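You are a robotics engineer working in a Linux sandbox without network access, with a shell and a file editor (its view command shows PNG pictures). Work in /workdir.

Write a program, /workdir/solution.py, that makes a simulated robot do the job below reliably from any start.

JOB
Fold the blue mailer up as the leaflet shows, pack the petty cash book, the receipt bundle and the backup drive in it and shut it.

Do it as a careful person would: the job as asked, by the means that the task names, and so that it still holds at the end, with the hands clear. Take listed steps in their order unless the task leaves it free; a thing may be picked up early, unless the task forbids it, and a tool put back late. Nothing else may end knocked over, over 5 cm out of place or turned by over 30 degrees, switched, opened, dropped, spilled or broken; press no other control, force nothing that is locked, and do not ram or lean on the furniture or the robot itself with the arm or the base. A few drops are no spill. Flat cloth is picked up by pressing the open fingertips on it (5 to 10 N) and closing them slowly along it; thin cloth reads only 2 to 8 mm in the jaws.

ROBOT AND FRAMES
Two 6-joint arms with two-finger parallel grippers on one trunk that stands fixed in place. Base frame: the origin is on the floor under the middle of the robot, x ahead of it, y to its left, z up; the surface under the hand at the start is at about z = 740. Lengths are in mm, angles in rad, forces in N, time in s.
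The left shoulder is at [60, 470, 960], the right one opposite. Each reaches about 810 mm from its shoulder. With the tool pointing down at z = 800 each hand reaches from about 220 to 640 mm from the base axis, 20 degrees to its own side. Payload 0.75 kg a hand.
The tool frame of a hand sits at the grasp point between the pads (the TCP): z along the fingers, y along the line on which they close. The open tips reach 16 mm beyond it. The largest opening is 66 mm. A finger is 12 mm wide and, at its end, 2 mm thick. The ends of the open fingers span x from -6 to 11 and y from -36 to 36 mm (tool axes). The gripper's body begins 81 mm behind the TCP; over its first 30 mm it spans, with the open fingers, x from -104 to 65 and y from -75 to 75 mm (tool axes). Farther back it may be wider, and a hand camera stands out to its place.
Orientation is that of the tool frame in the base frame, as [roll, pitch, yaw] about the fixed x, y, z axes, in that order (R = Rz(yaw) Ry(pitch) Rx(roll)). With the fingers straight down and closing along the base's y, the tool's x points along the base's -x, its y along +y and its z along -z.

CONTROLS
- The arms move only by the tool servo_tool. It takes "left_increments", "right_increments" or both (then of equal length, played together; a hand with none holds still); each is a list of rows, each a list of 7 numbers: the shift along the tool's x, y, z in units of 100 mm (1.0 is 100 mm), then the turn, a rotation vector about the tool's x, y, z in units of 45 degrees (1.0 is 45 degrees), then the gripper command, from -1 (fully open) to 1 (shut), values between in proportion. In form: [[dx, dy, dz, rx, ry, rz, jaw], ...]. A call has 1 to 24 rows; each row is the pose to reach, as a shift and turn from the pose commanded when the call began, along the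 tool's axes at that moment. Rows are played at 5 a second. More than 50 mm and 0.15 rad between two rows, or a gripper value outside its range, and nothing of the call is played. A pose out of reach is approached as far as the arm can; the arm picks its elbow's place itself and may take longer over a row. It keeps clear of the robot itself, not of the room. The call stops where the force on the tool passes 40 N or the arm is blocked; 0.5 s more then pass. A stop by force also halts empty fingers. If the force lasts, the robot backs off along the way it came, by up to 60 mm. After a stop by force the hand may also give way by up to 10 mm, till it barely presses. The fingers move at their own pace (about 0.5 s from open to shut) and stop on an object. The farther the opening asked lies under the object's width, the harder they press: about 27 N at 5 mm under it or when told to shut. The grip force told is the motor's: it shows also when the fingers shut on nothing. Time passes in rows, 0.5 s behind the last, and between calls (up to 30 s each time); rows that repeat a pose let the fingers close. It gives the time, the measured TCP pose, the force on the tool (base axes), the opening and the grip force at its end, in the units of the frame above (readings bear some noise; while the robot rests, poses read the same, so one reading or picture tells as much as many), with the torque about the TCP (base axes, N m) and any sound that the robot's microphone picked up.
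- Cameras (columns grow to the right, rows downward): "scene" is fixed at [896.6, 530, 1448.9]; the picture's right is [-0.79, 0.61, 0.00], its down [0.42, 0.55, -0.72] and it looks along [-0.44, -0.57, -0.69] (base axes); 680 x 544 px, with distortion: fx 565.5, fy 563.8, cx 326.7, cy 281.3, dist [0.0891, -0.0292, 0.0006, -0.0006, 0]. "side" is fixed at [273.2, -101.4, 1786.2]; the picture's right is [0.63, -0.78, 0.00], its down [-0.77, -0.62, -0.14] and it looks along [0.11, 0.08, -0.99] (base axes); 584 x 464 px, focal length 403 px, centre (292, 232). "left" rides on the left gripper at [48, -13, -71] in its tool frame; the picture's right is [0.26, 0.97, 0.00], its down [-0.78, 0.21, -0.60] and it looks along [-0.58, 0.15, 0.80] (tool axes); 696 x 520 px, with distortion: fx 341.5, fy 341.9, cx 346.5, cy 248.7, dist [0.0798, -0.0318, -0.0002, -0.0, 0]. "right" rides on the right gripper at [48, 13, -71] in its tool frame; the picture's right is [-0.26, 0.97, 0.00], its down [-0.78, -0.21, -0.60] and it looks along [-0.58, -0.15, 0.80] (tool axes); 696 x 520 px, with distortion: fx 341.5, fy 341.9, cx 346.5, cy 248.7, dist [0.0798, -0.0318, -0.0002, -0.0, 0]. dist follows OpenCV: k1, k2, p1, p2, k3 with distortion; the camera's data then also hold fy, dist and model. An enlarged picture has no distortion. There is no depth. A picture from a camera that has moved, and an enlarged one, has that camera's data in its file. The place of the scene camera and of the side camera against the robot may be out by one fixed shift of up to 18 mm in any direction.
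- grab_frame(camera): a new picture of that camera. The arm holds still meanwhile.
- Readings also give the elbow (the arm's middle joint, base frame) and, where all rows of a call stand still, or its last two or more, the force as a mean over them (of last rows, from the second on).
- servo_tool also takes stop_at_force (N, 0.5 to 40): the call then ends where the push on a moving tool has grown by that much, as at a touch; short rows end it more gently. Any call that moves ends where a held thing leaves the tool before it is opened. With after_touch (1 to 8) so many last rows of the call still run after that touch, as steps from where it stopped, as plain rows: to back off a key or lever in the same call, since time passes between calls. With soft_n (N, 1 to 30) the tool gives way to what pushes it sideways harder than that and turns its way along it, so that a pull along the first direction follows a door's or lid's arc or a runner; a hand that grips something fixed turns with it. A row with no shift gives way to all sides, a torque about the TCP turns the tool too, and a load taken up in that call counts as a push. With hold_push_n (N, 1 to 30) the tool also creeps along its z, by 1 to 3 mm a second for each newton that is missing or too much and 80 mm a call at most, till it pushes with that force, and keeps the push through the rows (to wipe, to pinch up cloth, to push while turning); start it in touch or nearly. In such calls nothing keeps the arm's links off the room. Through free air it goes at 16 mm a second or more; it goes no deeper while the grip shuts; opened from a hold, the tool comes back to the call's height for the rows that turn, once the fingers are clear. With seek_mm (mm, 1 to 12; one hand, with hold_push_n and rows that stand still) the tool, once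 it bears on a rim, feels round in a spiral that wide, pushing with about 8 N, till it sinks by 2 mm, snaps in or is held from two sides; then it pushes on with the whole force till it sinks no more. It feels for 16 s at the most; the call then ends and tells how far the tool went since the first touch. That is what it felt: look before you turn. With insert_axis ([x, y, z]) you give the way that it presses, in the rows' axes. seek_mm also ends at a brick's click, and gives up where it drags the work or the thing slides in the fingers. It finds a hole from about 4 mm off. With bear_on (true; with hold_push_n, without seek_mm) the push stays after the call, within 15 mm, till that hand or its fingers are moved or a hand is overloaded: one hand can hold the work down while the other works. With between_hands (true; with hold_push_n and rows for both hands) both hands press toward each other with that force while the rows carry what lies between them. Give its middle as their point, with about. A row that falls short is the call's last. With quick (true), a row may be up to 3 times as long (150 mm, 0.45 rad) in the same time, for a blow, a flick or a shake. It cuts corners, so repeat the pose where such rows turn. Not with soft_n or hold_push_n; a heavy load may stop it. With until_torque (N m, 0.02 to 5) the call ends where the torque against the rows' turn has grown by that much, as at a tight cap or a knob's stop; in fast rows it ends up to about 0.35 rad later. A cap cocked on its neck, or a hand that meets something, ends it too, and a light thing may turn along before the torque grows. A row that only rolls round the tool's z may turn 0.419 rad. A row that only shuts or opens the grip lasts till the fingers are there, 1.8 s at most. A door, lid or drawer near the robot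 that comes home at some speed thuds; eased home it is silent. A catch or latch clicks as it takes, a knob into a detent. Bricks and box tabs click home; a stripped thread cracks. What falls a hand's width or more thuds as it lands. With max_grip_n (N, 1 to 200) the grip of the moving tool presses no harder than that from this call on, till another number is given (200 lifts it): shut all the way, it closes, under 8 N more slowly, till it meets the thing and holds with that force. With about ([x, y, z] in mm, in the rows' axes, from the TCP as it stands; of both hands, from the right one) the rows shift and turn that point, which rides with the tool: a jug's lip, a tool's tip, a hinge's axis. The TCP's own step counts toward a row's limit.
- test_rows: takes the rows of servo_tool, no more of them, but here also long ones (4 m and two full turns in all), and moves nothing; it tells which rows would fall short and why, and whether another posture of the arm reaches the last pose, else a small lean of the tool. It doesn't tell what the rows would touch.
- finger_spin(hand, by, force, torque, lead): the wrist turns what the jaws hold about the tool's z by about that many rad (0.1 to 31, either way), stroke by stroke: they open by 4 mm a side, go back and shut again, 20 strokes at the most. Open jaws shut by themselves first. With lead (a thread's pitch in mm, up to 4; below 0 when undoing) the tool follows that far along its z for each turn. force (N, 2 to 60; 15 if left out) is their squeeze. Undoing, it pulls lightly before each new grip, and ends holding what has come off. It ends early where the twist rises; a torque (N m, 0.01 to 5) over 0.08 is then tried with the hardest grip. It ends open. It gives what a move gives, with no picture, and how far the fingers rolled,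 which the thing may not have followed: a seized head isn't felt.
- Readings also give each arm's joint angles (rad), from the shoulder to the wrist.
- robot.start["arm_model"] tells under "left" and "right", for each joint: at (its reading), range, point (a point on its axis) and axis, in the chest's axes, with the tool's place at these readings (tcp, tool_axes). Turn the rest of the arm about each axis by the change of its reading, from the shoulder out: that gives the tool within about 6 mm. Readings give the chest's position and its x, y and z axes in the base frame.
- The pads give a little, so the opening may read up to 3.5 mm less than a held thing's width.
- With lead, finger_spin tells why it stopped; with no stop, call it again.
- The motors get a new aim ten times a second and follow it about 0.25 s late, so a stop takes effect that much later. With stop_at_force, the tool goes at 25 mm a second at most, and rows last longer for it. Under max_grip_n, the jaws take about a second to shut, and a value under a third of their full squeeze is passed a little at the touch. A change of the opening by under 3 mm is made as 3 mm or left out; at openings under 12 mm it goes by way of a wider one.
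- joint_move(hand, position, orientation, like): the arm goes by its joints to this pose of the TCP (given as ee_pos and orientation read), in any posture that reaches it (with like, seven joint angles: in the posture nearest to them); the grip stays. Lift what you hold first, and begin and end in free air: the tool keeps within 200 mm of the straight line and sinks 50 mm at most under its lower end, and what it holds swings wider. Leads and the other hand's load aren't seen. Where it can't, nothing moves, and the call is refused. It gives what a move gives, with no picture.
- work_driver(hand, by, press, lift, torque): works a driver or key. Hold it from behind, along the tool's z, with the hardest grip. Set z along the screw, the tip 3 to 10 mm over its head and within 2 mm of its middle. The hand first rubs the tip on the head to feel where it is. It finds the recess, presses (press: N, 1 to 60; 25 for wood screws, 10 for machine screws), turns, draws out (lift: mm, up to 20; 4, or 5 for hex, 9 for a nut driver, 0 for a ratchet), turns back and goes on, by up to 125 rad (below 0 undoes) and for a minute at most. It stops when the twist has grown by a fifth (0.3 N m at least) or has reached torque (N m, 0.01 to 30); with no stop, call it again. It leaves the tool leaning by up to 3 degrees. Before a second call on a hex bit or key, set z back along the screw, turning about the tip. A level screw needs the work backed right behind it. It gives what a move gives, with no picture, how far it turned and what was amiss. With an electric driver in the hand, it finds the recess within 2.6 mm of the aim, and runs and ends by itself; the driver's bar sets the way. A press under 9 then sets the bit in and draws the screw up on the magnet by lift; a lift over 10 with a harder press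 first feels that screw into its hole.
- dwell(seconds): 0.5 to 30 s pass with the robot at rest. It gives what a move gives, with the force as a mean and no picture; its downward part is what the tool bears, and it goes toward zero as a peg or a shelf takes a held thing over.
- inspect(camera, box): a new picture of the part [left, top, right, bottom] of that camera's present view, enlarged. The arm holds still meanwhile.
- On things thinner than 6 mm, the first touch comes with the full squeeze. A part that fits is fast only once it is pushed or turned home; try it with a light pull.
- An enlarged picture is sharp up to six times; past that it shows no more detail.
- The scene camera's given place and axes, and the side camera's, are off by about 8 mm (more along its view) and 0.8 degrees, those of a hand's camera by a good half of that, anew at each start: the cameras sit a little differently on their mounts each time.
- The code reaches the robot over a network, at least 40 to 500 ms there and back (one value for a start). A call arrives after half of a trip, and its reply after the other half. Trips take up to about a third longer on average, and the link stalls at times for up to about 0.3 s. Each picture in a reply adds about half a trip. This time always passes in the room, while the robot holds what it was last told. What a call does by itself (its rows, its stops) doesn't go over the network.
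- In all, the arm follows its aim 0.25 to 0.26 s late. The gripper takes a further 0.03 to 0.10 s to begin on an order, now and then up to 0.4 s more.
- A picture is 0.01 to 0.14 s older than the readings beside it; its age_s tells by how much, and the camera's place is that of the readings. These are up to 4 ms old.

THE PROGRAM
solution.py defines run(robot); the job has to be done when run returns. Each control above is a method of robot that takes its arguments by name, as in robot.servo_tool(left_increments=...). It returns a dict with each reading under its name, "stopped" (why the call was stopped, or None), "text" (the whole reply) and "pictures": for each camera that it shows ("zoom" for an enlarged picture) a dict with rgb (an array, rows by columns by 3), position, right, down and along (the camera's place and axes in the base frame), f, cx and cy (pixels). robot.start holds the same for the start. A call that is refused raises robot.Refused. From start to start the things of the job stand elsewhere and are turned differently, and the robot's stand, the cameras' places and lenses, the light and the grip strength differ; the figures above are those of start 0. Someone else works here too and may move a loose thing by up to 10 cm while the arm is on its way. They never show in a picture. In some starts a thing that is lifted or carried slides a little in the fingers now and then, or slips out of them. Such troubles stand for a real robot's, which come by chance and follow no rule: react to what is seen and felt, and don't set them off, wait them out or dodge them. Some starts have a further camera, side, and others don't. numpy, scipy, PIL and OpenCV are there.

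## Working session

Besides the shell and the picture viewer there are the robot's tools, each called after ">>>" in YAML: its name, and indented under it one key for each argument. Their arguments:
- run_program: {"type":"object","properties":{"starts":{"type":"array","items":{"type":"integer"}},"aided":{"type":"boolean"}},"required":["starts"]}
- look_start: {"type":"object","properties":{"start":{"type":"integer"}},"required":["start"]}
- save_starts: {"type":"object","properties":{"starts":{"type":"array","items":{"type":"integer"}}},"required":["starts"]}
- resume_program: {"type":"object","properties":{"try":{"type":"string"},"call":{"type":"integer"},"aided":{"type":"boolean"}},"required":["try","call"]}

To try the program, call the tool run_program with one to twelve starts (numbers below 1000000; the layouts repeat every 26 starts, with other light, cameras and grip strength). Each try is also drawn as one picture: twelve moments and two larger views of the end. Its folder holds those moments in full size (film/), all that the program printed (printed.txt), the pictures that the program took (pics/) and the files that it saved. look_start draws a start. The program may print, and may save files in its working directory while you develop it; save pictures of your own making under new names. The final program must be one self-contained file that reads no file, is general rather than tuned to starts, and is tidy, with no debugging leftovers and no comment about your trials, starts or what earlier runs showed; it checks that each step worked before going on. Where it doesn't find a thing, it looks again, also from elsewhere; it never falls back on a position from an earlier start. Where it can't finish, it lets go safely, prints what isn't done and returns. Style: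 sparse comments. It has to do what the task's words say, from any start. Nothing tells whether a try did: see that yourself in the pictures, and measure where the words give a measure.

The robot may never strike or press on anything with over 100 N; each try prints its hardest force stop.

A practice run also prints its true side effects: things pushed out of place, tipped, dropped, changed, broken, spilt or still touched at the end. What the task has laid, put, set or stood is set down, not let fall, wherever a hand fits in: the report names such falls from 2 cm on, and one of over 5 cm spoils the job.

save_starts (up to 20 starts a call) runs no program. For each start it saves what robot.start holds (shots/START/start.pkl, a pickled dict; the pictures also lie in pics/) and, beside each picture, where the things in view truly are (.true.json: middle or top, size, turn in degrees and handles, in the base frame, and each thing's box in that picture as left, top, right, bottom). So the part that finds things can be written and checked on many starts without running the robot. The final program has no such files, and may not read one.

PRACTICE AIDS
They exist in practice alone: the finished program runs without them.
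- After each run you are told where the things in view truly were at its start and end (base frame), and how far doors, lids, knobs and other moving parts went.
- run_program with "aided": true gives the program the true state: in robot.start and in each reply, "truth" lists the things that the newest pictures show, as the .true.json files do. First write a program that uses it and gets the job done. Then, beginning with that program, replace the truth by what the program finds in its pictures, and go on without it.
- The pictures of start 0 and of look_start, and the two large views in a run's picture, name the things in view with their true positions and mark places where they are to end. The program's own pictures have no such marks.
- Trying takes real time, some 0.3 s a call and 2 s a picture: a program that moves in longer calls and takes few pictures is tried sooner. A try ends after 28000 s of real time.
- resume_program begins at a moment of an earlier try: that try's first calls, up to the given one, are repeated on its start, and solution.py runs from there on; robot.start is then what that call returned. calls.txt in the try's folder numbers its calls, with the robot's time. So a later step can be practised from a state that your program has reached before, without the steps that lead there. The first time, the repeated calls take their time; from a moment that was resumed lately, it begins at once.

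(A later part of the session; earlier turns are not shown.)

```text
truly, parts that move: blue mailer back wall turns from 90 (shut) to 0 (open) degrees: -0 at the start, -0 to 149.2 on the way, 91 at the end; blue mailer left back ear turns from 90 (shut) to 0 (open) degrees: 0 at the start, -32.2 to 148.2 on the way, 89.6 at the end; blue mailer left outer wall turns from 90 (shut) to 0 (open) degrees: 0 at the start, -0.4 to 90.4 on the way, 89.6 at the end; blue mailer left lid wing turns from 90 (shut) to 0 (open) degrees: 0 at the start, -17.8 to 156 on the way, 91.4 at the end; blue mailer lid turns from 90 (shut) to 0 (open) degrees: 0 at the start, -1.7 to 87.7 on the way, 56 at the end; blue mailer left wall top turns from 90 (shut) to 0 (open) degrees: 0 at the start, 0 to 98.3 on the way, 92.2 at the end; blue mailer left inner wall turns from 90 (shut) to 0 (open) degrees: 0 at the start, 0 to 111.7 on the way, 87.2 at the end; blue mailer front wall turns from 90 (shut) to 0 (open) degrees: 0 at the start, 0 to 154.4 on the way, 90.8 at the end
FAIL shutting the lid t=1674 TimeoutError too long close:1853 see_to:1948 see_to:1177 act:1947

start 93: the program ran to its end; ended at 1578 s after 953 calls; force stops 0; side effects: none; picture: runs/069_start93/film.png
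truly, at the start (base frame, mm): blue mailer middle [335.0, 11.0, 741.0], turned -92.0 degrees; petty cash book middle [694.0, -172.0, 748.0], turned 175.0 degrees; blue mailer inside top [339.0, 11.0, 743.0], turned -92.0 degrees; receipt bundle middle [517.0, -294.0, 748.0], turned -155.0 degrees; backup drive middle [722.0, 281.0, 748.0], turned -37.0 degrees; blue mailer right inner wall middle [327.0, -207.0, 741.0], turned to 0.0 degrees (shut 90.0, open 0.0); blue mailer right wall top middle [329.0, -170.0, 741.0], turned to 0.0 degrees (shut 90.0, open 0.0); blue mailer right outer wall middle [330.0, -132.0, 741.0], turned to 0.0 degrees (shut 90.0, open 0.0); blue mailer right back ear middle [430.0, -128.0, 741.0], turned to 0.0 degrees (shut 90.0, open 0.0); blue mailer front wall middle [235.0, 14.0, 741.0], turned to 0.0 degrees (shut 90.0, open 0.0); blue mailer left front ear middle [241.0, 149.0, 741.0], turned to -0.0 degrees (shut 90.0, open 0.0); blue mailer left outer wall middle [341.0, 154.0, 741.0], turned to 0.0 degrees (shut 90.0, open 0.0); blue mailer right front ear middle [231.0, -120.0, 741.0], turned to -0.0 degrees (shut 90.0, open 0.0); blue mailer left wall top middle [342.0, 191.0, 741.0], turned to 0.0 degrees (shut 90.0, open 0.0); blue mailer right lid wing middle [532.0, -120.0, 741.0], turned to 0.0 degrees (shut 90.0, open 0.0); blue mailer left inner wall middle [344.0, 229.0, 741.0], turned to 0.0 degrees (shut 90.0, open 0.0)
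truly, at the end (base frame, mm): blue mailer middle [400.0, 4.0, 741.0], turned -87.0 degrees; petty cash book middle [442.0, -457.0, 748.0], turned 165.0 degrees; blue mailer inside top [404.0, 4.0, 743.0], turned -87.0 degrees; receipt bundle middle [295.0, -455.0, 748.0], turned -153.0 degrees; backup drive middle [432.0, 472.0, 748.0], turned -23.0 degrees; blue mailer right wall top middle [405.0, -101.0, 810.0], turned to 93.5 degrees (shut 90.0, open 0.0); blue mailer right lid wing middle [471.0, -115.0, 877.0], turned to 1.1 degrees (shut 90.0, open 0.0); blue mailer lid middle [466.0, 7.0, 875.0], turned to 0.5 degrees (shut 90.0, open 0.0); blue mailer right inner wall middle [405.0, -97.0, 776.0], turned to 85.9 degrees (shut 90.0, open 0.0); blue mailer right outer wall middle [405.0, -104.0, 776.0], turned to 89.6 degrees (shut 90.0, open 0.0); blue mailer right front ear middle [368.0, -103.0, 775.0], turned to 89.6 degrees (shut 90.0, open 0.0); blue mailer tuck flap middle [465.0, 7.0, 971.0], turned to 0.0 degrees (shut 90.0, open 0.0); blue mailer right back ear middle [442.0, -99.0, 775.0], turned to 89.6 degrees (shut 90.0, open 0.0); blue mailer front wall middle [333.0, 1.0, 776.0], turned to 89.5 degrees (shut 90.0, open 0.0); blue mailer back wall middle [466.0, 7.0, 776.0], turned to 89.9 degrees (shut 90.0, open 0.0); blue mailer left wall top middle [395.0, 109.0, 810.0], turned to 93.2 degrees (shut 90.0, open 0.0)
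truly, parts that move: blue mailer right inner wall turns from 90 (shut) to 0 (open) degrees: 0 at the start, 0 to 111.2 on the way, 85.9 at the end; blue mailer right wall top turns from 90 (shut) to 0 (open) degrees: 0 at the start, 0 to 99.6 on the way, 93.5 at the end; blue mailer right outer wall turns from 90 (shut) to 0 (open) degrees: 0 at the start, 0 to 90.8 on the way, 89.6 at the end; blue mailer right back ear turns from 90 (shut) to 0 (open) degrees: 0 at the start, -39.1 to 149 on the way, 89.6 at the end; blue mailer front wall turns from 90 (shut) to 0 (open) degrees: 0 at the start, 0 to 150.7 on the way, 89.5 at the end; blue mailer left front ear turns from 90 (shut) to 0 (open) degrees: -0 at the start, -43 to 146.8 on the way, 89.6 at the end; blue mailer left outer wall turns from 90 (shut) to 0 (open) degrees: 0 at the start, 0 to 90.4 on the way, 89.6 at the end; blue mailer right front ear turns from 90 (shut) to 0 (open) degrees: -0 at the start, -42.7 to 142.8 on the way, 89.6 at the end
Trouble with rolling a side wall in: a pose was out of reach
FAIL rolling the left side in t=1550 Failed rolling a side wall in did not succeed <lambda>:1858 fold_side:1645 see_to:1948 see_to:1183

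start 94: the program ran to its end; ended at 1214 s after 878 calls; force stops 0; side effects: none; picture: runs/069_start94/film.png
truly, at the start (base frame, mm): blue mailer middle [310.0, -78.0, 741.0], turned -74.0 degrees; petty cash book middle [659.0, -300.0, 748.0], turned 110.0 degrees; blue mailer inside top [313.0, -77.0, 743.0], turned -74.0 degrees; receipt bundle middle [484.0, -442.0, 748.0], turned -7.0 degrees; backup drive middle [675.0, 164.0, 748.0], turned 21.0 degrees; blue mailer left outer wall middle [271.0, 60.0, 741.0], turned to 0.0 degrees (shut 90.0, open 0.0); blue mailer left wall top middle [261.0, 96.0, 741.0], turned to 0.0 degrees (shut 90.0, open 0.0); blue mailer left front ear middle [177.0, 25.0, 741.0], turned to -0.0 degrees (shut 90.0, open 0.0); blue mailer left back ear middle [370.0, 79.0, 741.0], turned to 0.0 degrees (shut 90.0, open 0.0); blue mailer left inner wall middle [251.0, 132.0, 741.0], turned to 0.0 degrees (shut 90.0, open 0.0); blue mailer front wall middle [212.0, -105.0, 741.0], turned to 0.0 degrees (shut 90.0, open 0.0); blue mailer back wall middle [407.0, -51.0, 741.0], turned to -0.0 degrees (shut 90.0, open 0.0); blue mailer left lid wing middle [471.0, 94.0, 741.0], turned to 0.0 degrees (shut 90.0, open 0.0); blue mailer right inner wall middle [368.0, -288.0, 741.0], turned to 0.0 degrees (shut 90.0, open 0.0); blue mailer lid middle [503.0, -25.0, 741.0], turned to -0.0 degrees (shut 90.0, open 0.0); blue mailer right wall top middle [358.0, -253.0, 741.0], turned to 0.0 degrees (shut 90.0, open 0.0)
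truly, at the end (base frame, mm): blue mailer middle [396.0, 4.0, 741.0], turned -91.0 degrees; petty cash book middle [387.0, -6.0, 751.0], turned 179.0 degrees; blue mailer inside top [400.0, 4.0, 743.0], turned -91.0 degrees; receipt bundle middle [386.0, -8.0, 766.0], turned -1.0 degrees; backup drive middle [383.0, 11.0, 781.0], turned -1.0 degrees; blue mailer left wall top middle [398.0, 109.0, 810.0], turned to 93.7 degrees (shut 90.0, open 0.0); blue mailer right wall top middle [394.0, -101.0, 810.0], turned to 93.6 degrees (shut 90.0, open 0.0); blue mailer left front ear middle [361.0, 110.0, 775.0], turned to 89.6 degrees (shut 90.0, open 0.0); blue mailer right front ear middle [358.0, -101.0, 775.0], turned to 89.6 degrees (shut 90.0, open 0.0); blue mailer left lid wing middle [398.0, 101.0, 782.0], turned to 89.2 degrees (shut 90.0, open 0.0); blue mailer left outer wall middle [398.0, 112.0, 776.0], turned to 89.6 degrees (shut 90.0, open 0.0); blue mailer left inner wall middle [398.0, 105.0, 776.0], turned to 85.7 degrees (shut 90.0, open 0.0); blue mailer right lid wing middle [395.0, -92.0, 782.0], turned to 91.6 degrees (shut 90.0, open 0.0); blue mailer right outer wall middle [394.0, -105.0, 776.0], turned to 89.6 degrees (shut 90.0, open 0.0); blue mailer right inner wall middle [394.0, -97.0, 776.0], turned to 85.8 degrees (shut 90.0, open 0.0); blue mailer left back ear middle [434.0, 108.0, 774.0], turned to 89.6 degrees (shut 90.0, open 0.0)
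truly, parts that move: blue mailer left outer wall turns from 90 (shut) to 0 (open) degrees: 0 at the start, -1.5 to 90.4 on the way, 89.6 at the end; blue mailer left wall top turns from 90 (shut) to 0 (open) degrees: 0 at the start, 0 to 98.8 on the way, 93.7 at the end; blue mailer left front ear turns from 90 (shut) to 0 (open) degrees: -0 at the start, -53.9 to 146.2 on the way, 89.6 at the end; blue mailer left back ear turns from 90 (shut) to 0 (open) degrees: 0 at the start, -32 to 146 on the way, 89.6 at the end; blue mailer left inner wall turns from 90 (shut) to 0 (open) degrees: 0 at the start, 0 to 109.9 on the way, 85.7 at the end; blue mailer front wall turns from 90 (shut) to 0 (open) degrees: 0 at the start, 0 to 153.8 on the way, 89.3 at the end; blue mailer back wall turns from 90 (shut) to 0 (open) degrees: -0 at the start, -0 to 149.3 on the way, 91 at the end; blue mailer left lid wing turns from 90 (shut) to 0 (open) degrees: 0 at the start, -24.7 to 155.2 on the way, 89.2 at the end
DONE t=1213 helped 0

start 95: the program ran to its end; ended at 1122 s after 830 calls; force stops 0; side effects: none; picture: runs/069_start95/film.png
truly, at the start (base frame, mm): blue mailer middle [295.0, 22.0, 741.0], turned -62.0 degrees; petty cash book middle [562.0, -191.0, 748.0], turned 52.0 degrees; blue mailer inside top [299.0, 24.0, 743.0], turned -62.0 degrees; receipt bundle middle [399.0, -339.0, 748.0], turned -172.0 degrees; backup drive middle [611.0, 274.0, 748.0], turned 147.0 degrees; blue mailer right inner wall middle [396.0, -172.0, 741.0], turned to 0.0 degrees (shut 90.0, open 0.0); blue mailer right wall top middle [379.0, -138.0, 741.0], turned to 0.0 degrees (shut 90.0, open 0.0); blue mailer right outer wall middle [362.0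, -105.0, 741.0], turned to 0.0 degrees (shut 90.0, open 0.0); blue mailer right front ear middle [269.0, -144.0, 741.0], turned to -0.0 degrees (shut 90.0, open 0.0); blue mailer right back ear middle [446.0, -52.0, 741.0], turned to 0.0 degrees (shut 90.0, open 0.0); blue mailer left outer wall middle [229.0, 149.0, 741.0], turned to 0.0 degrees (shut 90.0, open 0.0); blue mailer back wall middle [385.0, 69.0, 741.0], turned to -0.0 degrees (shut 90.0, open 0.0); blue mailer left back ear middle [322.0, 188.0, 741.0], turned to 0.0 degrees (shut 90.0, open 0.0); blue mailer left wall top middle [212.0, 182.0, 741.0], turned to 0.0 degrees (shut 90.0, open 0.0); blue mailer front wall middle [206.0, -25.0, 741.0], turned to 0.0 degrees (shut 90.0, open 0.0); blue mailer left front ear middle [145.0, 96.0, 741.0], turned to -0.0 degrees (shut 90.0, open 0.0)
truly, at the end (base frame, mm): blue mailer middle [394.0, -11.0, 741.0], turned -93.0 degrees; petty cash book middle [383.0, -26.0, 751.0], turned -3.0 degrees; blue mailer inside top [398.0, -12.0, 743.0], turned -93.0 degrees; receipt bundle middle [382.0, -27.0, 766.0], turned 177.0 degrees; backup drive middle [381.0, -4.0, 781.0], turned 176.0 degrees; blue mailer left wall top middle [400.0, 94.0, 810.0], turned to 93.6 degrees (shut 90.0, open 0.0); blue mailer right wall top middle [388.0, -116.0, 810.0], turned to 93.6 degrees (shut 90.0, open 0.0); blue mailer right front ear middle [352.0, -114.0, 775.0], turned to 89.6 degrees (shut 90.0, open 0.0); blue mailer left lid wing middle [400.0, 85.0, 782.0], turned to 91.5 degrees (shut 90.0, open 0.0); blue mailer left outer wall middle [401.0, 97.0, 776.0], turned to 89.6 degrees (shut 90.0, open 0.0); blue mailer left inner wall middle [400.0, 90.0, 776.0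], turned to 85.8 degrees (shut 90.0, open 0.0); blue mailer right lid wing middle [389.0, -107.0, 782.0], turned to 93.4 degrees (shut 90.0, open 0.0); blue mailer right outer wall middle [388.0, -120.0, 776.0], turned to 89.6 degrees (shut 90.0, open 0.0); blue mailer right inner wall middle [389.0, -113.0, 776.0], turned to 85.8 degrees (shut 90.0, open 0.0); blue mailer left back ear middle [436.0, 91.0, 774.0], turned to 89.6 degrees (shut 90.0, open 0.0); blue mailer right back ear middle [424.0, -118.0, 774.0], turned to 89.6 degrees (shut 90.0, open 0.0)
truly, parts that move: blue mailer right inner wall turns from 90 (shut) to 0 (open) degrees: 0 at the start, 0 to 111.6 on the way, 85.8 at the end; blue mailer right wall top turns from 90 (shut) to 0 (open) degrees: 0 at the start, 0 to 99.9 on the way, 93.6 at the end; blue mailer right outer wall turns from 90 (shut) to 0 (open) degrees: 0 at the start, 0 to 90.4 on the way, 89.6 at the end; blue mailer right front ear turns from 90 (shut) to 0 (open) degrees: -0 at the start, -51.8 to 147.2 on the way, 89.6 at the end; blue mailer right back ear turns from 90 (shut) to 0 (open) degrees: 0 at the start, -31.2 to 145.3 on the way, 89.6 at the end; blue mailer left outer wall turns from 90 (shut) to 0 (open) degrees: 0 at the start, -0.1 to 90.4 on the way, 89.6 at the end; blue mailer back wall turns from 90 (shut) to 0 (open) degrees: -0 at the start, -0 to 149.1 on the way, 91.1 at the end; blue mailer left back ear turns from 90 (shut) to 0 (open) degrees: 0 at the start, -31.2 to 147.7 on the way, 89.6 at the end
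DONE t=1121 helped 0

start 96: the program ran to its end; ended at 1152 s after 776 calls; force stops 0; side effects: none; picture: runs/069_start96/film.png
truly, at the start (base frame, mm): blue mailer middle [313.0, 88.0, 741.0], turned -81.0 degrees; petty cash book middle [623.0, -175.0, 748.0], turned 85.0 degrees; blue mailer inside top [317.0, 89.0, 743.0], turned -81.0 degrees; receipt bundle middle [483.0, -248.0, 748.0], turned -100.0 degrees; backup drive middle [651.0, 291.0, 748.0], turned 111.0 degrees; blue mailer right inner wall middle [346.0, -127.0, 741.0], turned to 0.0 degrees (shut 90.0, open 0.0); blue mailer right wall top middle [340.0, -90.0, 741.0], turned to 0.0 degrees (shut 90.0, open 0.0); blue mailer right outer wall middle [335.0, -53.0, 741.0], turned to 0.0 degrees (shut 90.0, open 0.0); blue mailer right front ear middle [235.0, -60.0, 741.0], turned to -0.0 degrees (shut 90.0, open 0.0); blue mailer right back ear middle [432.0, -30.0, 741.0], turned to 0.0 degrees (shut 90.0, open 0.0); blue mailer left outer wall middle [291.0, 230.0, 741.0], turned to 0.0 degrees (shut 90.0, open 0.0); blue mailer back wall middle [413.0, 104.0, 741.0], turned to -0.0 degrees (shut 90.0, open 0.0); blue mailer left back ear middle [391.0, 237.0, 741.0], turned to 0.0 degrees (shut 90.0, open 0.0); blue mailer left wall top middle [285.0, 267.0, 741.0], turned to 0.0 degrees (shut 90.0, open 0.0); blue mailer front wall middle [213.0, 73.0, 741.0], turned to 0.0 degrees (shut 90.0, open 0.0); blue mailer left front ear middle [193.0, 207.0, 741.0], turned to -0.0 degrees (shut 90.0, open 0.0)
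truly, at the end (base frame, mm): blue mailer middle [395.0, -5.0, 741.0], turned -87.0 degrees; petty cash book middle [387.0, -18.0, 751.0], turned -177.0 degrees; blue mailer inside top [399.0, -5.0, 743.0], turned -87.0 degrees; receipt bundle middle [388.0, -20.0, 766.0], turned 3.0 degrees; backup drive middle [383.0, -2.0, 781.0], turned 3.0 degrees; blue mailer left wall top middle [390.0, 100.0, 810.0], turned to 93.9 degrees (shut 90.0, open 0.0); blue mailer right wall top middle [401.0, -110.0, 811.0], turned to 89.3 degrees (shut 90.0, open 0.0); blue mailer left front ear middle [353.0, 98.0, 775.0], turned to 89.6 degrees (shut 90.0, open 0.0); blue mailer right front ear middle [364.0, -112.0, 775.0], turned to 89.6 degrees (shut 90.0, open 0.0); blue mailer left lid wing middle [390.0, 91.0, 782.0], turned to 92.8 degrees (shut 90.0, open 0.0); blue mailer right lid wing middle [400.0, -100.0, 782.0], turned to 92.7 degrees (shut 90.0, open 0.0); blue mailer left outer wall middle [389.0, 104.0, 776.0], turned to 89.6 degrees (shut 90.0, open 0.0); blue mailer right outer wall middle [401.0, -113.0, 776.0], turned to 89.6 degrees (shut 90.0, open 0.0); blue mailer right inner wall middle [401.0, -106.0, 777.0], turned to 90.1 degrees (shut 90.0, open 0.0); blue mailer left inner wall middle [390.0, 96.0, 776.0], turned to 85.5 degrees (shut 90.0, open 0.0); blue mailer left back ear middle [425.0, 102.0, 774.0], turned to 89.6 degrees (shut 90.0, open 0.0)
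truly, parts that move: blue mailer right inner wall turns from 90 (shut) to 0 (open) degrees: 0 at the start, 0 to 111 on the way, 90.1 at the end; blue mailer right wall top turns from 90 (shut) to 0 (open) degrees: 0 at the start, 0 to 97.8 on the way, 89.3 at the end; blue mailer right outer wall turns from 90 (shut) to 0 (open) degrees: 0 at the start, 0 to 91.3 on the way, 89.6 at the end; blue mailer right front ear turns from 90 (shut) to 0 (open) degrees: -0 at the start, -38.6 to 143.1 on the way, 89.6 at the end; blue mailer right back ear turns from 90 (shut) to 0 (open) degrees: 0 at the start, -34.2 to 145.7 on the way, 89.6 at the end; blue mailer left outer wall turns from 90 (shut) to 0 (open) degrees: 0 at the start, 0 to 90.4 on the way, 89.6 at the end; blue mailer back wall turns from 90 (shut) to 0 (open) degrees: -0 at the start, -0 to 149.9 on the way, 91.1 at the end; blue mailer left back ear turns from 90 (shut) to 0 (open) degrees: 0 at the start, -34.2 to 146.2 on the way, 89.6 at the end
DONE t=1152 helped 0

start 97: the program ran to its end; ended at 1568 s after 866 calls; force stops 1, the hardest at 40 N; side effects: none; picture: runs/069_start97/film.png
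truly, at the start (base frame, mm): blue mailer middle [315.0, 145.0, 741.0], turned -77.0 degrees; petty cash book middle [580.0, -102.0, 748.0], turned 166.0 degrees; blue mailer inside top [319.0, 146.0, 743.0], turned -77.0 degrees; receipt bundle middle [429.0, -249.0, 748.0], turned 112.0 degrees; backup drive middle [629.0, 355.0, 748.0], turned -125.0 degrees; blue mailer right inner wall middle [364.0, -68.0, 741.0], turned to 0.0 degrees (shut 90.0, open 0.0); blue mailer right wall top middle [356.0, -31.0, 741.0], turned to 0.0 degrees (shut 90.0, open 0.0); blue mailer right outer wall middle [348.0, 6.0, 741.0], turned to 0.0 degrees (shut 90.0, open 0.0); blue mailer right front ear middle [249.0, -9.0, 741.0], turned to -0.0 degrees (shut 90.0, open 0.0); blue mailer right back ear middle [443.0, 36.0, 741.0], turned to 0.0 degrees (shut 90.0, open 0.0); blue mailer left back ear middle [382.0, 299.0, 741.0], turned to 0.0 degrees (shut 90.0, open 0.0); blue mailer back wall middle [414.0, 168.0, 741.0], turned to -0.0 degrees (shut 90.0, open 0.0); blue mailer left outer wall middle [283.0, 284.0, 741.0], turned to 0.0 degrees (shut 90.0, open 0.0); blue mailer left lid wing middle [484.0, 310.0, 741.0], turned to 0.0 degrees (shut 90.0, open 0.0); blue mailer left wall top middle [275.0, 321.0, 741.0], turned to 0.0 degrees (shut 90.0, open 0.0); blue mailer lid middle [511.0, 190.0, 741.0], turned to 0.0 degrees (shut 90.0, open 0.0)
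truly, at the end (base frame, mm): blue mailer middle [408.0, 9.0, 741.0], turned -95.0 degrees; petty cash book middle [398.0, 0.0, 751.0], turned 176.0 degrees; blue mailer inside top [412.0, 9.0, 743.0], turned -95.0 degrees; receipt bundle middle [399.0, -2.0, 766.0], turned 175.0 degrees; backup drive middle [397.0, 19.0, 781.0], turned 176.0 degrees; blue mailer left wall top middle [417.0, 114.0, 810.0], turned to 94.0 degrees (shut 90.0, open 0.0); blue mailer right wall top middle [399.0, -95.0, 810.0], turned to 94.3 degrees (shut 90.0, open 0.0); blue mailer left front ear middle [380.0, 117.0, 775.0], turned to 89.6 degrees (shut 90.0, open 0.0); blue mailer right front ear middle [363.0, -92.0, 775.0], turned to 89.6 degrees (shut 90.0, open 0.0); blue mailer left lid wing middle [416.0, 104.0, 782.0], turned to 93.6 degrees (shut 90.0, open 0.0); blue mailer left outer wall middle [417.0, 118.0, 776.0], turned to 89.6 degrees (shut 90.0, open 0.0); blue mailer right lid wing middle [400.0, -86.0, 782.0], turned to 92.8 degrees (shut 90.0, open 0.0); blue mailer right outer wall middle [399.0, -99.0, 776.0], turned to 89.6 degrees (shut 90.0, open 0.0); blue mailer left inner wall middle [417.0, 110.0, 776.0], turned to 85.4 degrees (shut 90.0, open 0.0); blue mailer right inner wall middle [400.0, -92.0, 776.0], turned to 85.1 degrees (shut 90.0, open 0.0); blue mailer left back ear middle [453.0, 111.0, 774.0], turned to 89.6 degrees (shut 90.0, open 0.0)
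truly, parts that move: blue mailer right inner wall turns from 90 (shut) to 0 (open) degrees: 0 at the start, 0 to 111.7 on the way, 85.1 at the end; blue mailer right wall top turns from 90 (shut) to 0 (open) degrees: 0 at the start, 0 to 99.8 on the way, 94.3 at the end; blue mailer right outer wall turns from 90 (shut) to 0 (open) degrees: 0 at the start, 0 to 90.4 on the way, 89.6 at the end; blue mailer right front ear turns from 90 (shut) to 0 (open) degrees: -0 at the start, -62.7 to 146.6 on the way, 89.6 at the end; blue mailer right back ear turns from 90 (shut) to 0 (open) degrees: 0 at the start, -35.9 to 148.3 on the way, 89.6 at the end; blue mailer left back ear turns from 90 (shut) to 0 (open) degrees: 0 at the start, -35.9 to 150 on the way, 89.6 at the end; blue mailer back wall turns from 90 (shut) to 0 (open) degrees: -0 at the start, -0 to 150.2 on the way, 91 at the end; blue mailer left outer wall turns from 90 (shut) to 0 (open) degrees: 0 at the start, -2.1 to 90.4 on the way, 89.6 at the end
Trouble with folding the front wall: stopped in row 23 (right hand): the force on the tool passed its limit at 40 N (the readings are from after the stop); the commanded pose is now the measured one
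DONE t=1566 helped 0

start 104: the program ran to its end; ended at 1671 s after 1080 calls; force stops 1, the hardest at 44 N; side effects: none; picture: runs/069_start104/film.png
truly, at the start (base frame, mm): blue mailer middle [327.0, 29.0, 741.0], turned -94.0 degrees; petty cash book middle [589.0, -198.0, 748.0], turned 42.0 degrees; blue mailer inside top [331.0, 28.0, 743.0], turned -94.0 degrees; receipt bundle middle [451.0, -220.0, 748.0], turned 59.0 degrees; backup drive middle [578.0, 288.0, 748.0], turned -13.0 degrees; blue mailer left outer wall middle [338.0, 171.0, 741.0], turned to 0.0 degrees (shut 90.0, open 0.0); blue mailer left wall top middle [341.0, 209.0, 741.0], turned to 0.0 degrees (shut 90.0, open 0.0); blue mailer left front ear middle [238.0, 171.0, 741.0], turned to -0.0 degrees (shut 90.0, open 0.0); blue mailer left inner wall middle [344.0, 246.0, 741.0], turned to 0.0 degrees (shut 90.0, open 0.0); blue mailer left back ear middle [437.0, 156.0, 741.0], turned to 0.0 degrees (shut 90.0, open 0.0); blue mailer front wall middle [227.0, 36.0, 741.0], turned to 0.0 degrees (shut 90.0, open 0.0); blue mailer back wall middle [428.0, 21.0, 741.0], turned to -0.0 degrees (shut 90.0, open 0.0); blue mailer right front ear middle [218.0, -98.0, 741.0], turned to -0.0 degrees (shut 90.0, open 0.0); blue mailer right outer wall middle [317.0, -114.0, 741.0], turned to 0.0 degrees (shut 90.0, open 0.0); blue mailer right wall top middle [314.0, -152.0, 741.0], turned to 0.0 degrees (shut 90.0, open 0.0); blue mailer right inner wall middle [311.0, -189.0, 741.0], turned to 0.0 degrees (shut 90.0, open 0.0)
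truly, at the end (base frame, mm): blue mailer middle [391.0, -13.0, 741.0], turned -94.0 degrees; petty cash book middle [381.0, -24.0, 751.0], turned -4.0 degrees; blue mailer inside top [395.0, -13.0, 743.0], turned -94.0 degrees; receipt bundle middle [379.0, -25.0, 766.0], turned -4.0 degrees; backup drive middle [379.0, -5.0, 781.0], turned -3.0 degrees; blue mailer left lid wing middle [445.0, 97.0, 877.0], turned to 52.7 degrees (shut 90.0, open 0.0); blue mailer right lid wing middle [431.0, -129.0, 877.0], turned to 52.3 degrees (shut 90.0, open 0.0); blue mailer left wall top middle [397.0, 92.0, 810.0], turned to 93.7 degrees (shut 90.0, open 0.0); blue mailer right wall top middle [384.0, -118.0, 810.0], turned to 93.6 degrees (shut 90.0, open 0.0); blue mailer left front ear middle [361.0, 94.0, 775.0], turned to 89.6 degrees (shut 90.0, open 0.0); blue mailer left outer wall middle [398.0, 95.0, 776.0], turned to 89.6 degrees (shut 90.0, open 0.0); blue mailer right front ear middle [347.0, -115.0, 775.0], turned to 89.6 degrees (shut 90.0, open 0.0); blue mailer right outer wall middle [384.0, -121.0, 776.0], turned to 89.6 degrees (shut 90.0, open 0.0); blue mailer left inner wall middle [397.0, 88.0, 776.0], turned to 85.7 degrees (shut 90.0, open 0.0); blue mailer right inner wall middle [384.0, -114.0, 776.0], turned to 85.8 degrees (shut 90.0, open 0.0); blue mailer left back ear middle [434.0, 90.0, 775.0], turned to 89.6 degrees (shut 90.0, open 0.0)
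truly, parts that move: blue mailer left outer wall turns from 90 (shut) to 0 (open) degrees: 0 at the start, -0.7 to 90.4 on the way, 89.6 at the end; blue mailer left wall top turns from 90 (shut) to 0 (open) degrees: 0 at the start, -0.5 to 98.4 on the way, 93.7 at the end; blue mailer left front ear turns from 90 (shut) to 0 (open) degrees: -0 at the start, -51.3 to 143.8 on the way, 89.6 at the end; blue mailer left inner wall turns from 90 (shut) to 0 (open) degrees: 0 at the start, -0.3 to 110 on the way, 85.7 at the end; blue mailer left back ear turns from 90 (shut) to 0 (open) degrees: 0 at the start, -53.1 to 148.8 on the way, 89.6 at the end; blue mailer front wall turns from 90 (shut) to 0 (open) degrees: 0 at the start, 0 to 153 on the way, 89.1 at the end; blue mailer back wall turns from 90 (shut) to 0 (open) degrees: -0 at the start, -0 to 154.8 on the way, 89.2 at the end; blue mailer right front ear turns from 90 (shut) to 0 (open) degrees: -0 at the start, -51.1 to 148 on the way, 89.6 at the end
Trouble with folding the back wall: stopped in row 12 (right hand): the force on the tool passed its limit at 44 N (the readings are from after the stop); the commanded pose is now the measured one
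Trouble with folding an ear: the right arm cannot reach [ 537. -129.  774.]
FAIL folding the wings t=1660 TimeoutError too long fold_wings:1771 see_to:1948 see_to:1177 act:1947

start 106: the program ran to its end; ended at 1153 s after 877 calls; force stops 0; side effects: none; picture: runs/069_start106/film.png
truly, at the start (base frame, mm): blue mailer middle [264.0, 54.0, 741.0], turned -69.0 degrees; petty cash book middle [600.0, -235.0, 748.0], turned 26.0 degrees; blue mailer inside top [268.0, 55.0, 743.0], turned -69.0 degrees; receipt bundle middle [402.0, -329.0, 748.0], turned -112.0 degrees; backup drive middle [633.0, 212.0, 748.0], turned -52.0 degrees; blue mailer lid middle [451.0, 126.0, 741.0], turned to 0.0 degrees (shut 90.0, open 0.0); blue mailer back wall middle [358.0, 91.0, 741.0], turned to -0.0 degrees (shut 90.0, open 0.0); blue mailer left lid wing middle [407.0, 242.0, 741.0], turned to 0.0 degrees (shut 90.0, open 0.0); blue mailer right inner wall middle [343.0, -149.0, 741.0], turned to 0.0 degrees (shut 90.0, open 0.0); blue mailer left back ear middle [308.0, 216.0, 741.0], turned to 0.0 degrees (shut 90.0, open 0.0); blue mailer right wall top middle [329.0, -115.0, 741.0], turned to 0.0 degrees (shut 90.0, open 0.0); blue mailer right outer wall middle [316.0, -79.0, 741.0], turned to 0.0 degrees (shut 90.0, open 0.0); blue mailer tuck flap middle [540.0, 161.0, 741.0], turned to -0.0 degrees (shut 90.0, open 0.0); blue mailer right back ear middle [406.0, -36.0, 741.0], turned to 0.0 degrees (shut 90.0, open 0.0); blue mailer right lid wing middle [496.0, 12.0, 741.0], turned to 0.0 degrees (shut 90.0, open 0.0); blue mailer left outer wall middle [212.0, 187.0, 741.0], turned to 0.0 degrees (shut 90.0, open 0.0)
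truly, at the end (base frame, mm): blue mailer middle [402.0, -3.0, 741.0], turned -91.0 degrees; petty cash book middle [391.0, -13.0, 751.0], turned -2.0 degrees; blue mailer inside top [406.0, -3.0, 743.0], turned -91.0 degrees; receipt bundle middle [391.0, -13.0, 766.0], turned -1.0 degrees; backup drive middle [391.0, 3.0, 781.0], turned -2.0 degrees; blue mailer left wall top middle [404.0, 102.0, 810.0], turned to 93.7 degrees (shut 90.0, open 0.0); blue mailer right wall top middle [399.0, -108.0, 810.0], turned to 93.7 degrees (shut 90.0, open 0.0); blue mailer left front ear middle [367.0, 103.0, 775.0], turned to 89.6 degrees (shut 90.0, open 0.0); blue mailer right front ear middle [362.0, -107.0, 775.0], turned to 89.6 degrees (shut 90.0, open 0.0); blue mailer left lid wing middle [404.0, 94.0, 782.0], turned to 90.9 degrees (shut 90.0, open 0.0); blue mailer left outer wall middle [404.0, 106.0, 776.0], turned to 89.6 degrees (shut 90.0, open 0.0); blue mailer right lid wing middle [400.0, -98.0, 782.0], turned to 93.1 degrees (shut 90.0, open 0.0); blue mailer right outer wall middle [399.0, -111.0, 776.0], turned to 89.6 degrees (shut 90.0, open 0.0); blue mailer left inner wall middle [404.0, 99.0, 776.0], turned to 85.7 degrees (shut 90.0, open 0.0); blue mailer right inner wall middle [399.0, -104.0, 776.0], turned to 85.7 degrees (shut 90.0, open 0.0); blue mailer left back ear middle [440.0, 101.0, 774.0], turned to 89.6 degrees (shut 90.0, open 0.0)
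truly, parts that move: blue mailer lid turns from 90 (shut) to 0 (open) degrees: 0 at the start, -1.7 to 90.9 on the way, 90.9 at the end; blue mailer back wall turns from 90 (shut) to 0 (open) degrees: -0 at the start, -0 to 149 on the way, 91.1 at the end; blue mailer left lid wing turns from 90 (shut) to 0 (open) degrees: 0 at the start, -18 to 153.7 on the way, 90.9 at the end; blue mailer right inner wall turns from 90 (shut) to 0 (open) degrees: 0 at the start, 0 to 111.5 on the way, 85.7 at the end; blue mailer left back ear turns from 90 (shut) to 0 (open) degrees: 0 at the start, -30.9 to 148.1 on the way, 89.6 at the end; blue mailer right wall top turns from 90 (shut) to 0 (open) degrees: 0 at the start, 0 to 99.5 on the way, 93.7 at the end; blue mailer right outer wall turns from 90 (shut) to 0 (open) degrees: 0 at the start, 0 to 90.4 on the way, 89.6 at the end; blue mailer tuck flap turns from 90 (shut) to 0 (open) degrees: -0 at the start, -0 to 119.1 on the way, 88.7 at the end
DONE t=1153 helped 0

start 112: the program ran to its end; ended at 1245 s after 808 calls; force stops 0; side effects: none; picture: runs/069_start112/film.png
truly, at the start (base frame, mm): blue mailer middle [299.0, -71.0, 741.0], turned -59.0 degrees; petty cash book middle [626.0, -284.0, 748.0], turned 74.0 degrees; blue mailer inside top [302.0, -69.0, 743.0], turned -59.0 degrees; receipt bundle middle [483.0, -341.0, 748.0], turned -127.0 degrees; backup drive middle [607.0, 218.0, 748.0], turned 24.0 degrees; blue mailer right inner wall middle [410.0, -258.0, 741.0], turned to 0.0 degrees (shut 90.0, open 0.0); blue mailer right wall top middle [391.0, -226.0, 741.0], turned to 0.0 degrees (shut 90.0, open 0.0); blue mailer right outer wall middle [372.0, -194.0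, 741.0], turned to 0.0 degrees (shut 90.0, open 0.0); blue mailer left outer wall middle [226.0, 52.0, 741.0], turned to 0.0 degrees (shut 90.0, open 0.0); blue mailer left back ear middle [316.0, 96.0, 741.0], turned to 0.0 degrees (shut 90.0, open 0.0); blue mailer left wall top middle [207.0, 85.0, 741.0], turned to 0.0 degrees (shut 90.0, open 0.0); blue mailer right back ear middle [453.0, -136.0, 741.0], turned to 0.0 degrees (shut 90.0, open 0.0); blue mailer back wall middle [386.0, -19.0, 741.0], turned to -0.0 degrees (shut 90.0, open 0.0); blue mailer left inner wall middle [188.0, 117.0, 741.0], turned to 0.0 degrees (shut 90.0, open 0.0); blue mailer right front ear middle [282.0, -238.0, 741.0], turned to -0.0 degrees (shut 90.0, open 0.0); blue mailer left front ear middle [144.0, -5.0, 741.0], turned to -0.0 degrees (shut 90.0, open 0.0)
truly, at the end (base frame, mm): blue mailer middle [386.0, 0.0, 741.0], turned -91.0 degrees; petty cash book middle [376.0, -13.0, 751.0], turned -180.0 degrees; blue mailer inside top [390.0, 0.0, 743.0], turned -91.0 degrees; receipt bundle middle [373.0, -17.0, 766.0], turned 179.0 degrees; backup drive middle [373.0, 6.0, 781.0], turned 0.0 degrees; blue mailer left wall top middle [388.0, 105.0, 810.0], turned to 93.6 degrees (shut 90.0, open 0.0); blue mailer right wall top middle [384.0, -105.0, 810.0], turned to 93.5 degrees (shut 90.0, open 0.0); blue mailer right front ear middle [347.0, -104.0, 775.0], turned to 89.6 degrees (shut 90.0, open 0.0); blue mailer left lid wing middle [387.0, 96.0, 782.0], turned to 92.1 degrees (shut 90.0, open 0.0); blue mailer left outer wall middle [388.0, 109.0, 776.0], turned to 89.6 degrees (shut 90.0, open 0.0); blue mailer right lid wing middle [384.0, -97.0, 782.0],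 turned to 89.2 degrees (shut 90.0, open 0.0); blue mailer right outer wall middle [384.0, -108.0, 776.0], turned to 89.6 degrees (shut 90.0, open 0.0); blue mailer left inner wall middle [387.0, 102.0, 776.0], turned to 85.8 degrees (shut 90.0, open 0.0); blue mailer right inner wall middle [384.0, -101.0, 776.0], turned to 85.9 degrees (shut 90.0, open 0.0); blue mailer left back ear middle [423.0, 105.0, 774.0], turned to 89.6 degrees (shut 90.0, open 0.0); blue mailer right back ear middle [420.0, -105.0, 774.0], turned to 89.6 degrees (shut 90.0, open 0.0)
truly, parts that move: blue mailer right inner wall turns from 90 (shut) to 0 (open) degrees: 0 at the start, 0 to 112.4 on the way, 85.9 at the end; blue mailer right wall top turns from 90 (shut) to 0 (open) degrees: 0 at the start, 0 to 98.3 on the way, 93.5 at the end; blue mailer right outer wall turns from 90 (shut) to 0 (open) degrees: 0 at the start, 0 to 90.4 on the way, 89.6 at the end; blue mailer left outer wall turns from 90 (shut) to 0 (open) degrees: 0 at the start, -0.1 to 90.4 on the way, 89.6 at the end; blue mailer left back ear turns from 90 (shut) to 0 (open) degrees: 0 at the start, -60.6 to 148.3 on the way, 89.6 at the end; blue mailer left wall top turns from 90 (shut) to 0 (open) degrees: 0 at the start, 0 to 98.3 on the way, 93.6 at the end; blue mailer right back ear turns from 90 (shut) to 0 (open) degrees: 0 at the start, -60.6 to 143.7 on the way, 89.6 at the end; blue mailer back wall turns from 90 (shut) to 0 (open) degrees: -0 at the start, -0 to 156.9 on the way, 91.1 at the end
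DONE t=1244 helped 0

start 115: the program ran to its end; ended at 1333 s after 963 calls; force stops 0; side effects: none; picture: runs/069_start115/film.png
truly, at the start (base frame, mm): blue mailer middle [298.0, -14.0, 741.0], turned -79.0 degrees; petty cash book middle [631.0, -244.0, 748.0], turned -77.0 degrees; blue mailer inside top [302.0, -13.0, 743.0], turned -79.0 degrees; receipt bundle middle [498.0, -290.0, 748.0], turned 160.0 degrees; backup drive middle [634.0, 226.0, 748.0], turned -5.0 degrees; blue mailer left back ear middle [371.0, 137.0, 741.0], turned to 0.0 degrees (shut 90.0, open 0.0); blue mailer left outer wall middle [272.0, 127.0, 741.0], turned to 0.0 degrees (shut 90.0, open 0.0); blue mailer left wall top middle [265.0, 164.0, 741.0], turned to 0.0 degrees (shut 90.0, open 0.0); blue mailer left inner wall middle [258.0, 201.0, 741.0], turned to 0.0 degrees (shut 90.0, open 0.0); blue mailer back wall middle [398.0, 5.0, 741.0], turned to -0.0 degrees (shut 90.0, open 0.0); blue mailer left lid wing middle [474.0, 145.0, 741.0], turned to 0.0 degrees (shut 90.0, open 0.0); blue mailer right inner wall middle [339.0, -228.0, 741.0], turned to 0.0 degrees (shut 90.0, open 0.0); blue mailer left front ear middle [175.0, 100.0, 741.0], turned to -0.0 degrees (shut 90.0, open 0.0); blue mailer right wall top middle [332.0, -191.0, 741.0], turned to 0.0 degrees (shut 90.0, open 0.0); blue mailer lid middle [495.0, 24.0, 741.0], turned to 0.0 degrees (shut 90.0, open 0.0); blue mailer right outer wall middle [325.0, -154.0, 741.0], turned to 0.0 degrees (shut 90.0, open 0.0)
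truly, at the end (base frame, mm): blue mailer middle [407.0, 0.0, 741.0], turned -91.0 degrees; petty cash book middle [398.0, -9.0, 751.0], turned -1.0 degrees; blue mailer inside top [411.0, 0.0, 743.0], turned -91.0 degrees; receipt bundle middle [397.0, -13.0, 766.0], turned 180.0 degrees; backup drive middle [396.0, 10.0, 781.0], turned -1.0 degrees; blue mailer left wall top middle [408.0, 105.0, 810.0], turned to 92.6 degrees (shut 90.0, open 0.0); blue mailer right wall top middle [406.0, -105.0, 810.0], turned to 93.0 degrees (shut 90.0, open 0.0); blue mailer left front ear middle [371.0, 106.0, 775.0], turned to 89.6 degrees (shut 90.0, open 0.0); blue mailer right front ear middle [369.0, -105.0, 775.0], turned to 89.6 degrees (shut 90.0, open 0.0); blue mailer left lid wing middle [408.0, 95.0, 782.0], turned to 93.6 degrees (shut 90.0, open 0.0); blue mailer left outer wall middle [408.0, 109.0, 776.0], turned to 89.6 degrees (shut 90.0, open 0.0); blue mailer right lid wing middle [406.0, -96.0, 782.0], turned to 92.7 degrees (shut 90.0, open 0.0); blue mailer right outer wall middle [406.0, -109.0, 776.0], turned to 89.6 degrees (shut 90.0, open 0.0); blue mailer left inner wall middle [408.0, 101.0, 776.0], turned to 86.8 degrees (shut 90.0, open 0.0); blue mailer right inner wall middle [406.0, -101.0, 776.0], turned to 86.4 degrees (shut 90.0, open 0.0); blue mailer lid middle [407.0, 0.0, 808.0], turned to 90.9 degrees (shut 90.0, open 0.0)
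truly, parts that move: blue mailer left back ear turns from 90 (shut) to 0 (open) degrees: 0 at the start, -38.3 to 147 on the way, 89.6 at the end; blue mailer left outer wall turns from 90 (shut) to 0 (open) degrees: 0 at the start, 0 to 90.4 on the way, 89.6 at the end; blue mailer left wall top turns from 90 (shut) to 0 (open) degrees: 0 at the start, 0 to 99.2 on the way, 92.6 at the end; blue mailer left inner wall turns from 90 (shut) to 0 (open) degrees: 0 at the start, 0 to 110.5 on the way, 86.8 at the end; blue mailer back wall turns from 90 (shut) to 0 (open) degrees: -0 at the start, -0 to 150.9 on the way, 91.1 at the end; blue mailer left lid wing turns from 90 (shut) to 0 (open) degrees: 0 at the start, -17.7 to 157.6 on the way, 93.6 at the end; blue mailer right inner wall turns from 90 (shut) to 0 (open) degrees: 0 at the start, 0 to 111.5 on the way, 86.4 at the end; blue mailer left front ear turns from 90 (shut) to 0 (open) degrees: -0 at the start, -48 to 147.6 on the way, 89.6 at the end
Trouble with packing the petty cash book: the petty cash book slipped
Trouble with packing the receipt bundle: the receipt bundle slipped
DONE t=1332 helped 0
```

```bash
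cd /workdir; ls; wc -l src/*.py; ls runs | tail -20
```

```text
__pycache__
an1.py
an2.py
bt1.py
c1.py
c10.py
c11.py
c2.py
c3.py
c4.py
c5.py
c6.py
c7.py
c8.py
c9.py
cal.pkl
cal1.py
cal2.py
cal3.py
chk.py
cl.py
corner.py
dev.py
devjob.py
devtail.py
dry.py
dump.py
e1.py
e10.py
e11.py
e12.py
e13.py
e14.py
e15.py
e16.py
e17.py
e18.py
e19.py
e2.py
e20.py
e21.py
e22.py
e23.py
e24.py
e25.py
e3.py
e4.py
e5.py
e6.py
e7.py
e8.py
e9.py
ed1.py
ed2.py
fo1.py
foot.py
fr.py
fr2.py
fr3.py
fr4.py
fr5.py
geo.py
hh1.py
hull.py
hw1.py
it0.py
it1.py
it2.py
it3.py
it4.py
it5.py
it6.py
it7.py
it8.py
it9.py
ks.py
lg.py
lg2.py
lib0.py
locals.json
mk.sh
mont.py
ob.py
opt.py
pics
plan.py
poses.json
pr.py
runs
s1.py
s2.py
s3.py
s4.py
s5.py
s6.py
s7.py
s8.py
s9.py
shots
sim2d.py
sim3.py
solution.py
src
src_v1
src_v2
src_v3
src_v4
st.py
st1.py
start0
t1.py
t2.py
t3.py
t4.py
t5.py
tint.py
tk.py
tk2.py
tk3.py
tk4.py
tk5.py
tk6.py
tmp
vis0.py
x_common.py
  141 src/a_core.py
   91 src/b_box.py
   88 src/c_view.py
  109 src/d_err.py
  266 src/e_rig.py
  193 src/f_track.py
   76 src/f_xitems.py
   59 src/g_cal.py
  837 src/h_job.py
   13 src/z_run.py
 1873 total
064_start82
064_start86
064_start89
064_start91
065_start68
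066_start68
067_start68
068_start68
069_start104
069_start106
069_start112
069_start115
069_start66
069_start81
069_start82
069_start93
069_start94
069_start95
069_start96
069_start97
```

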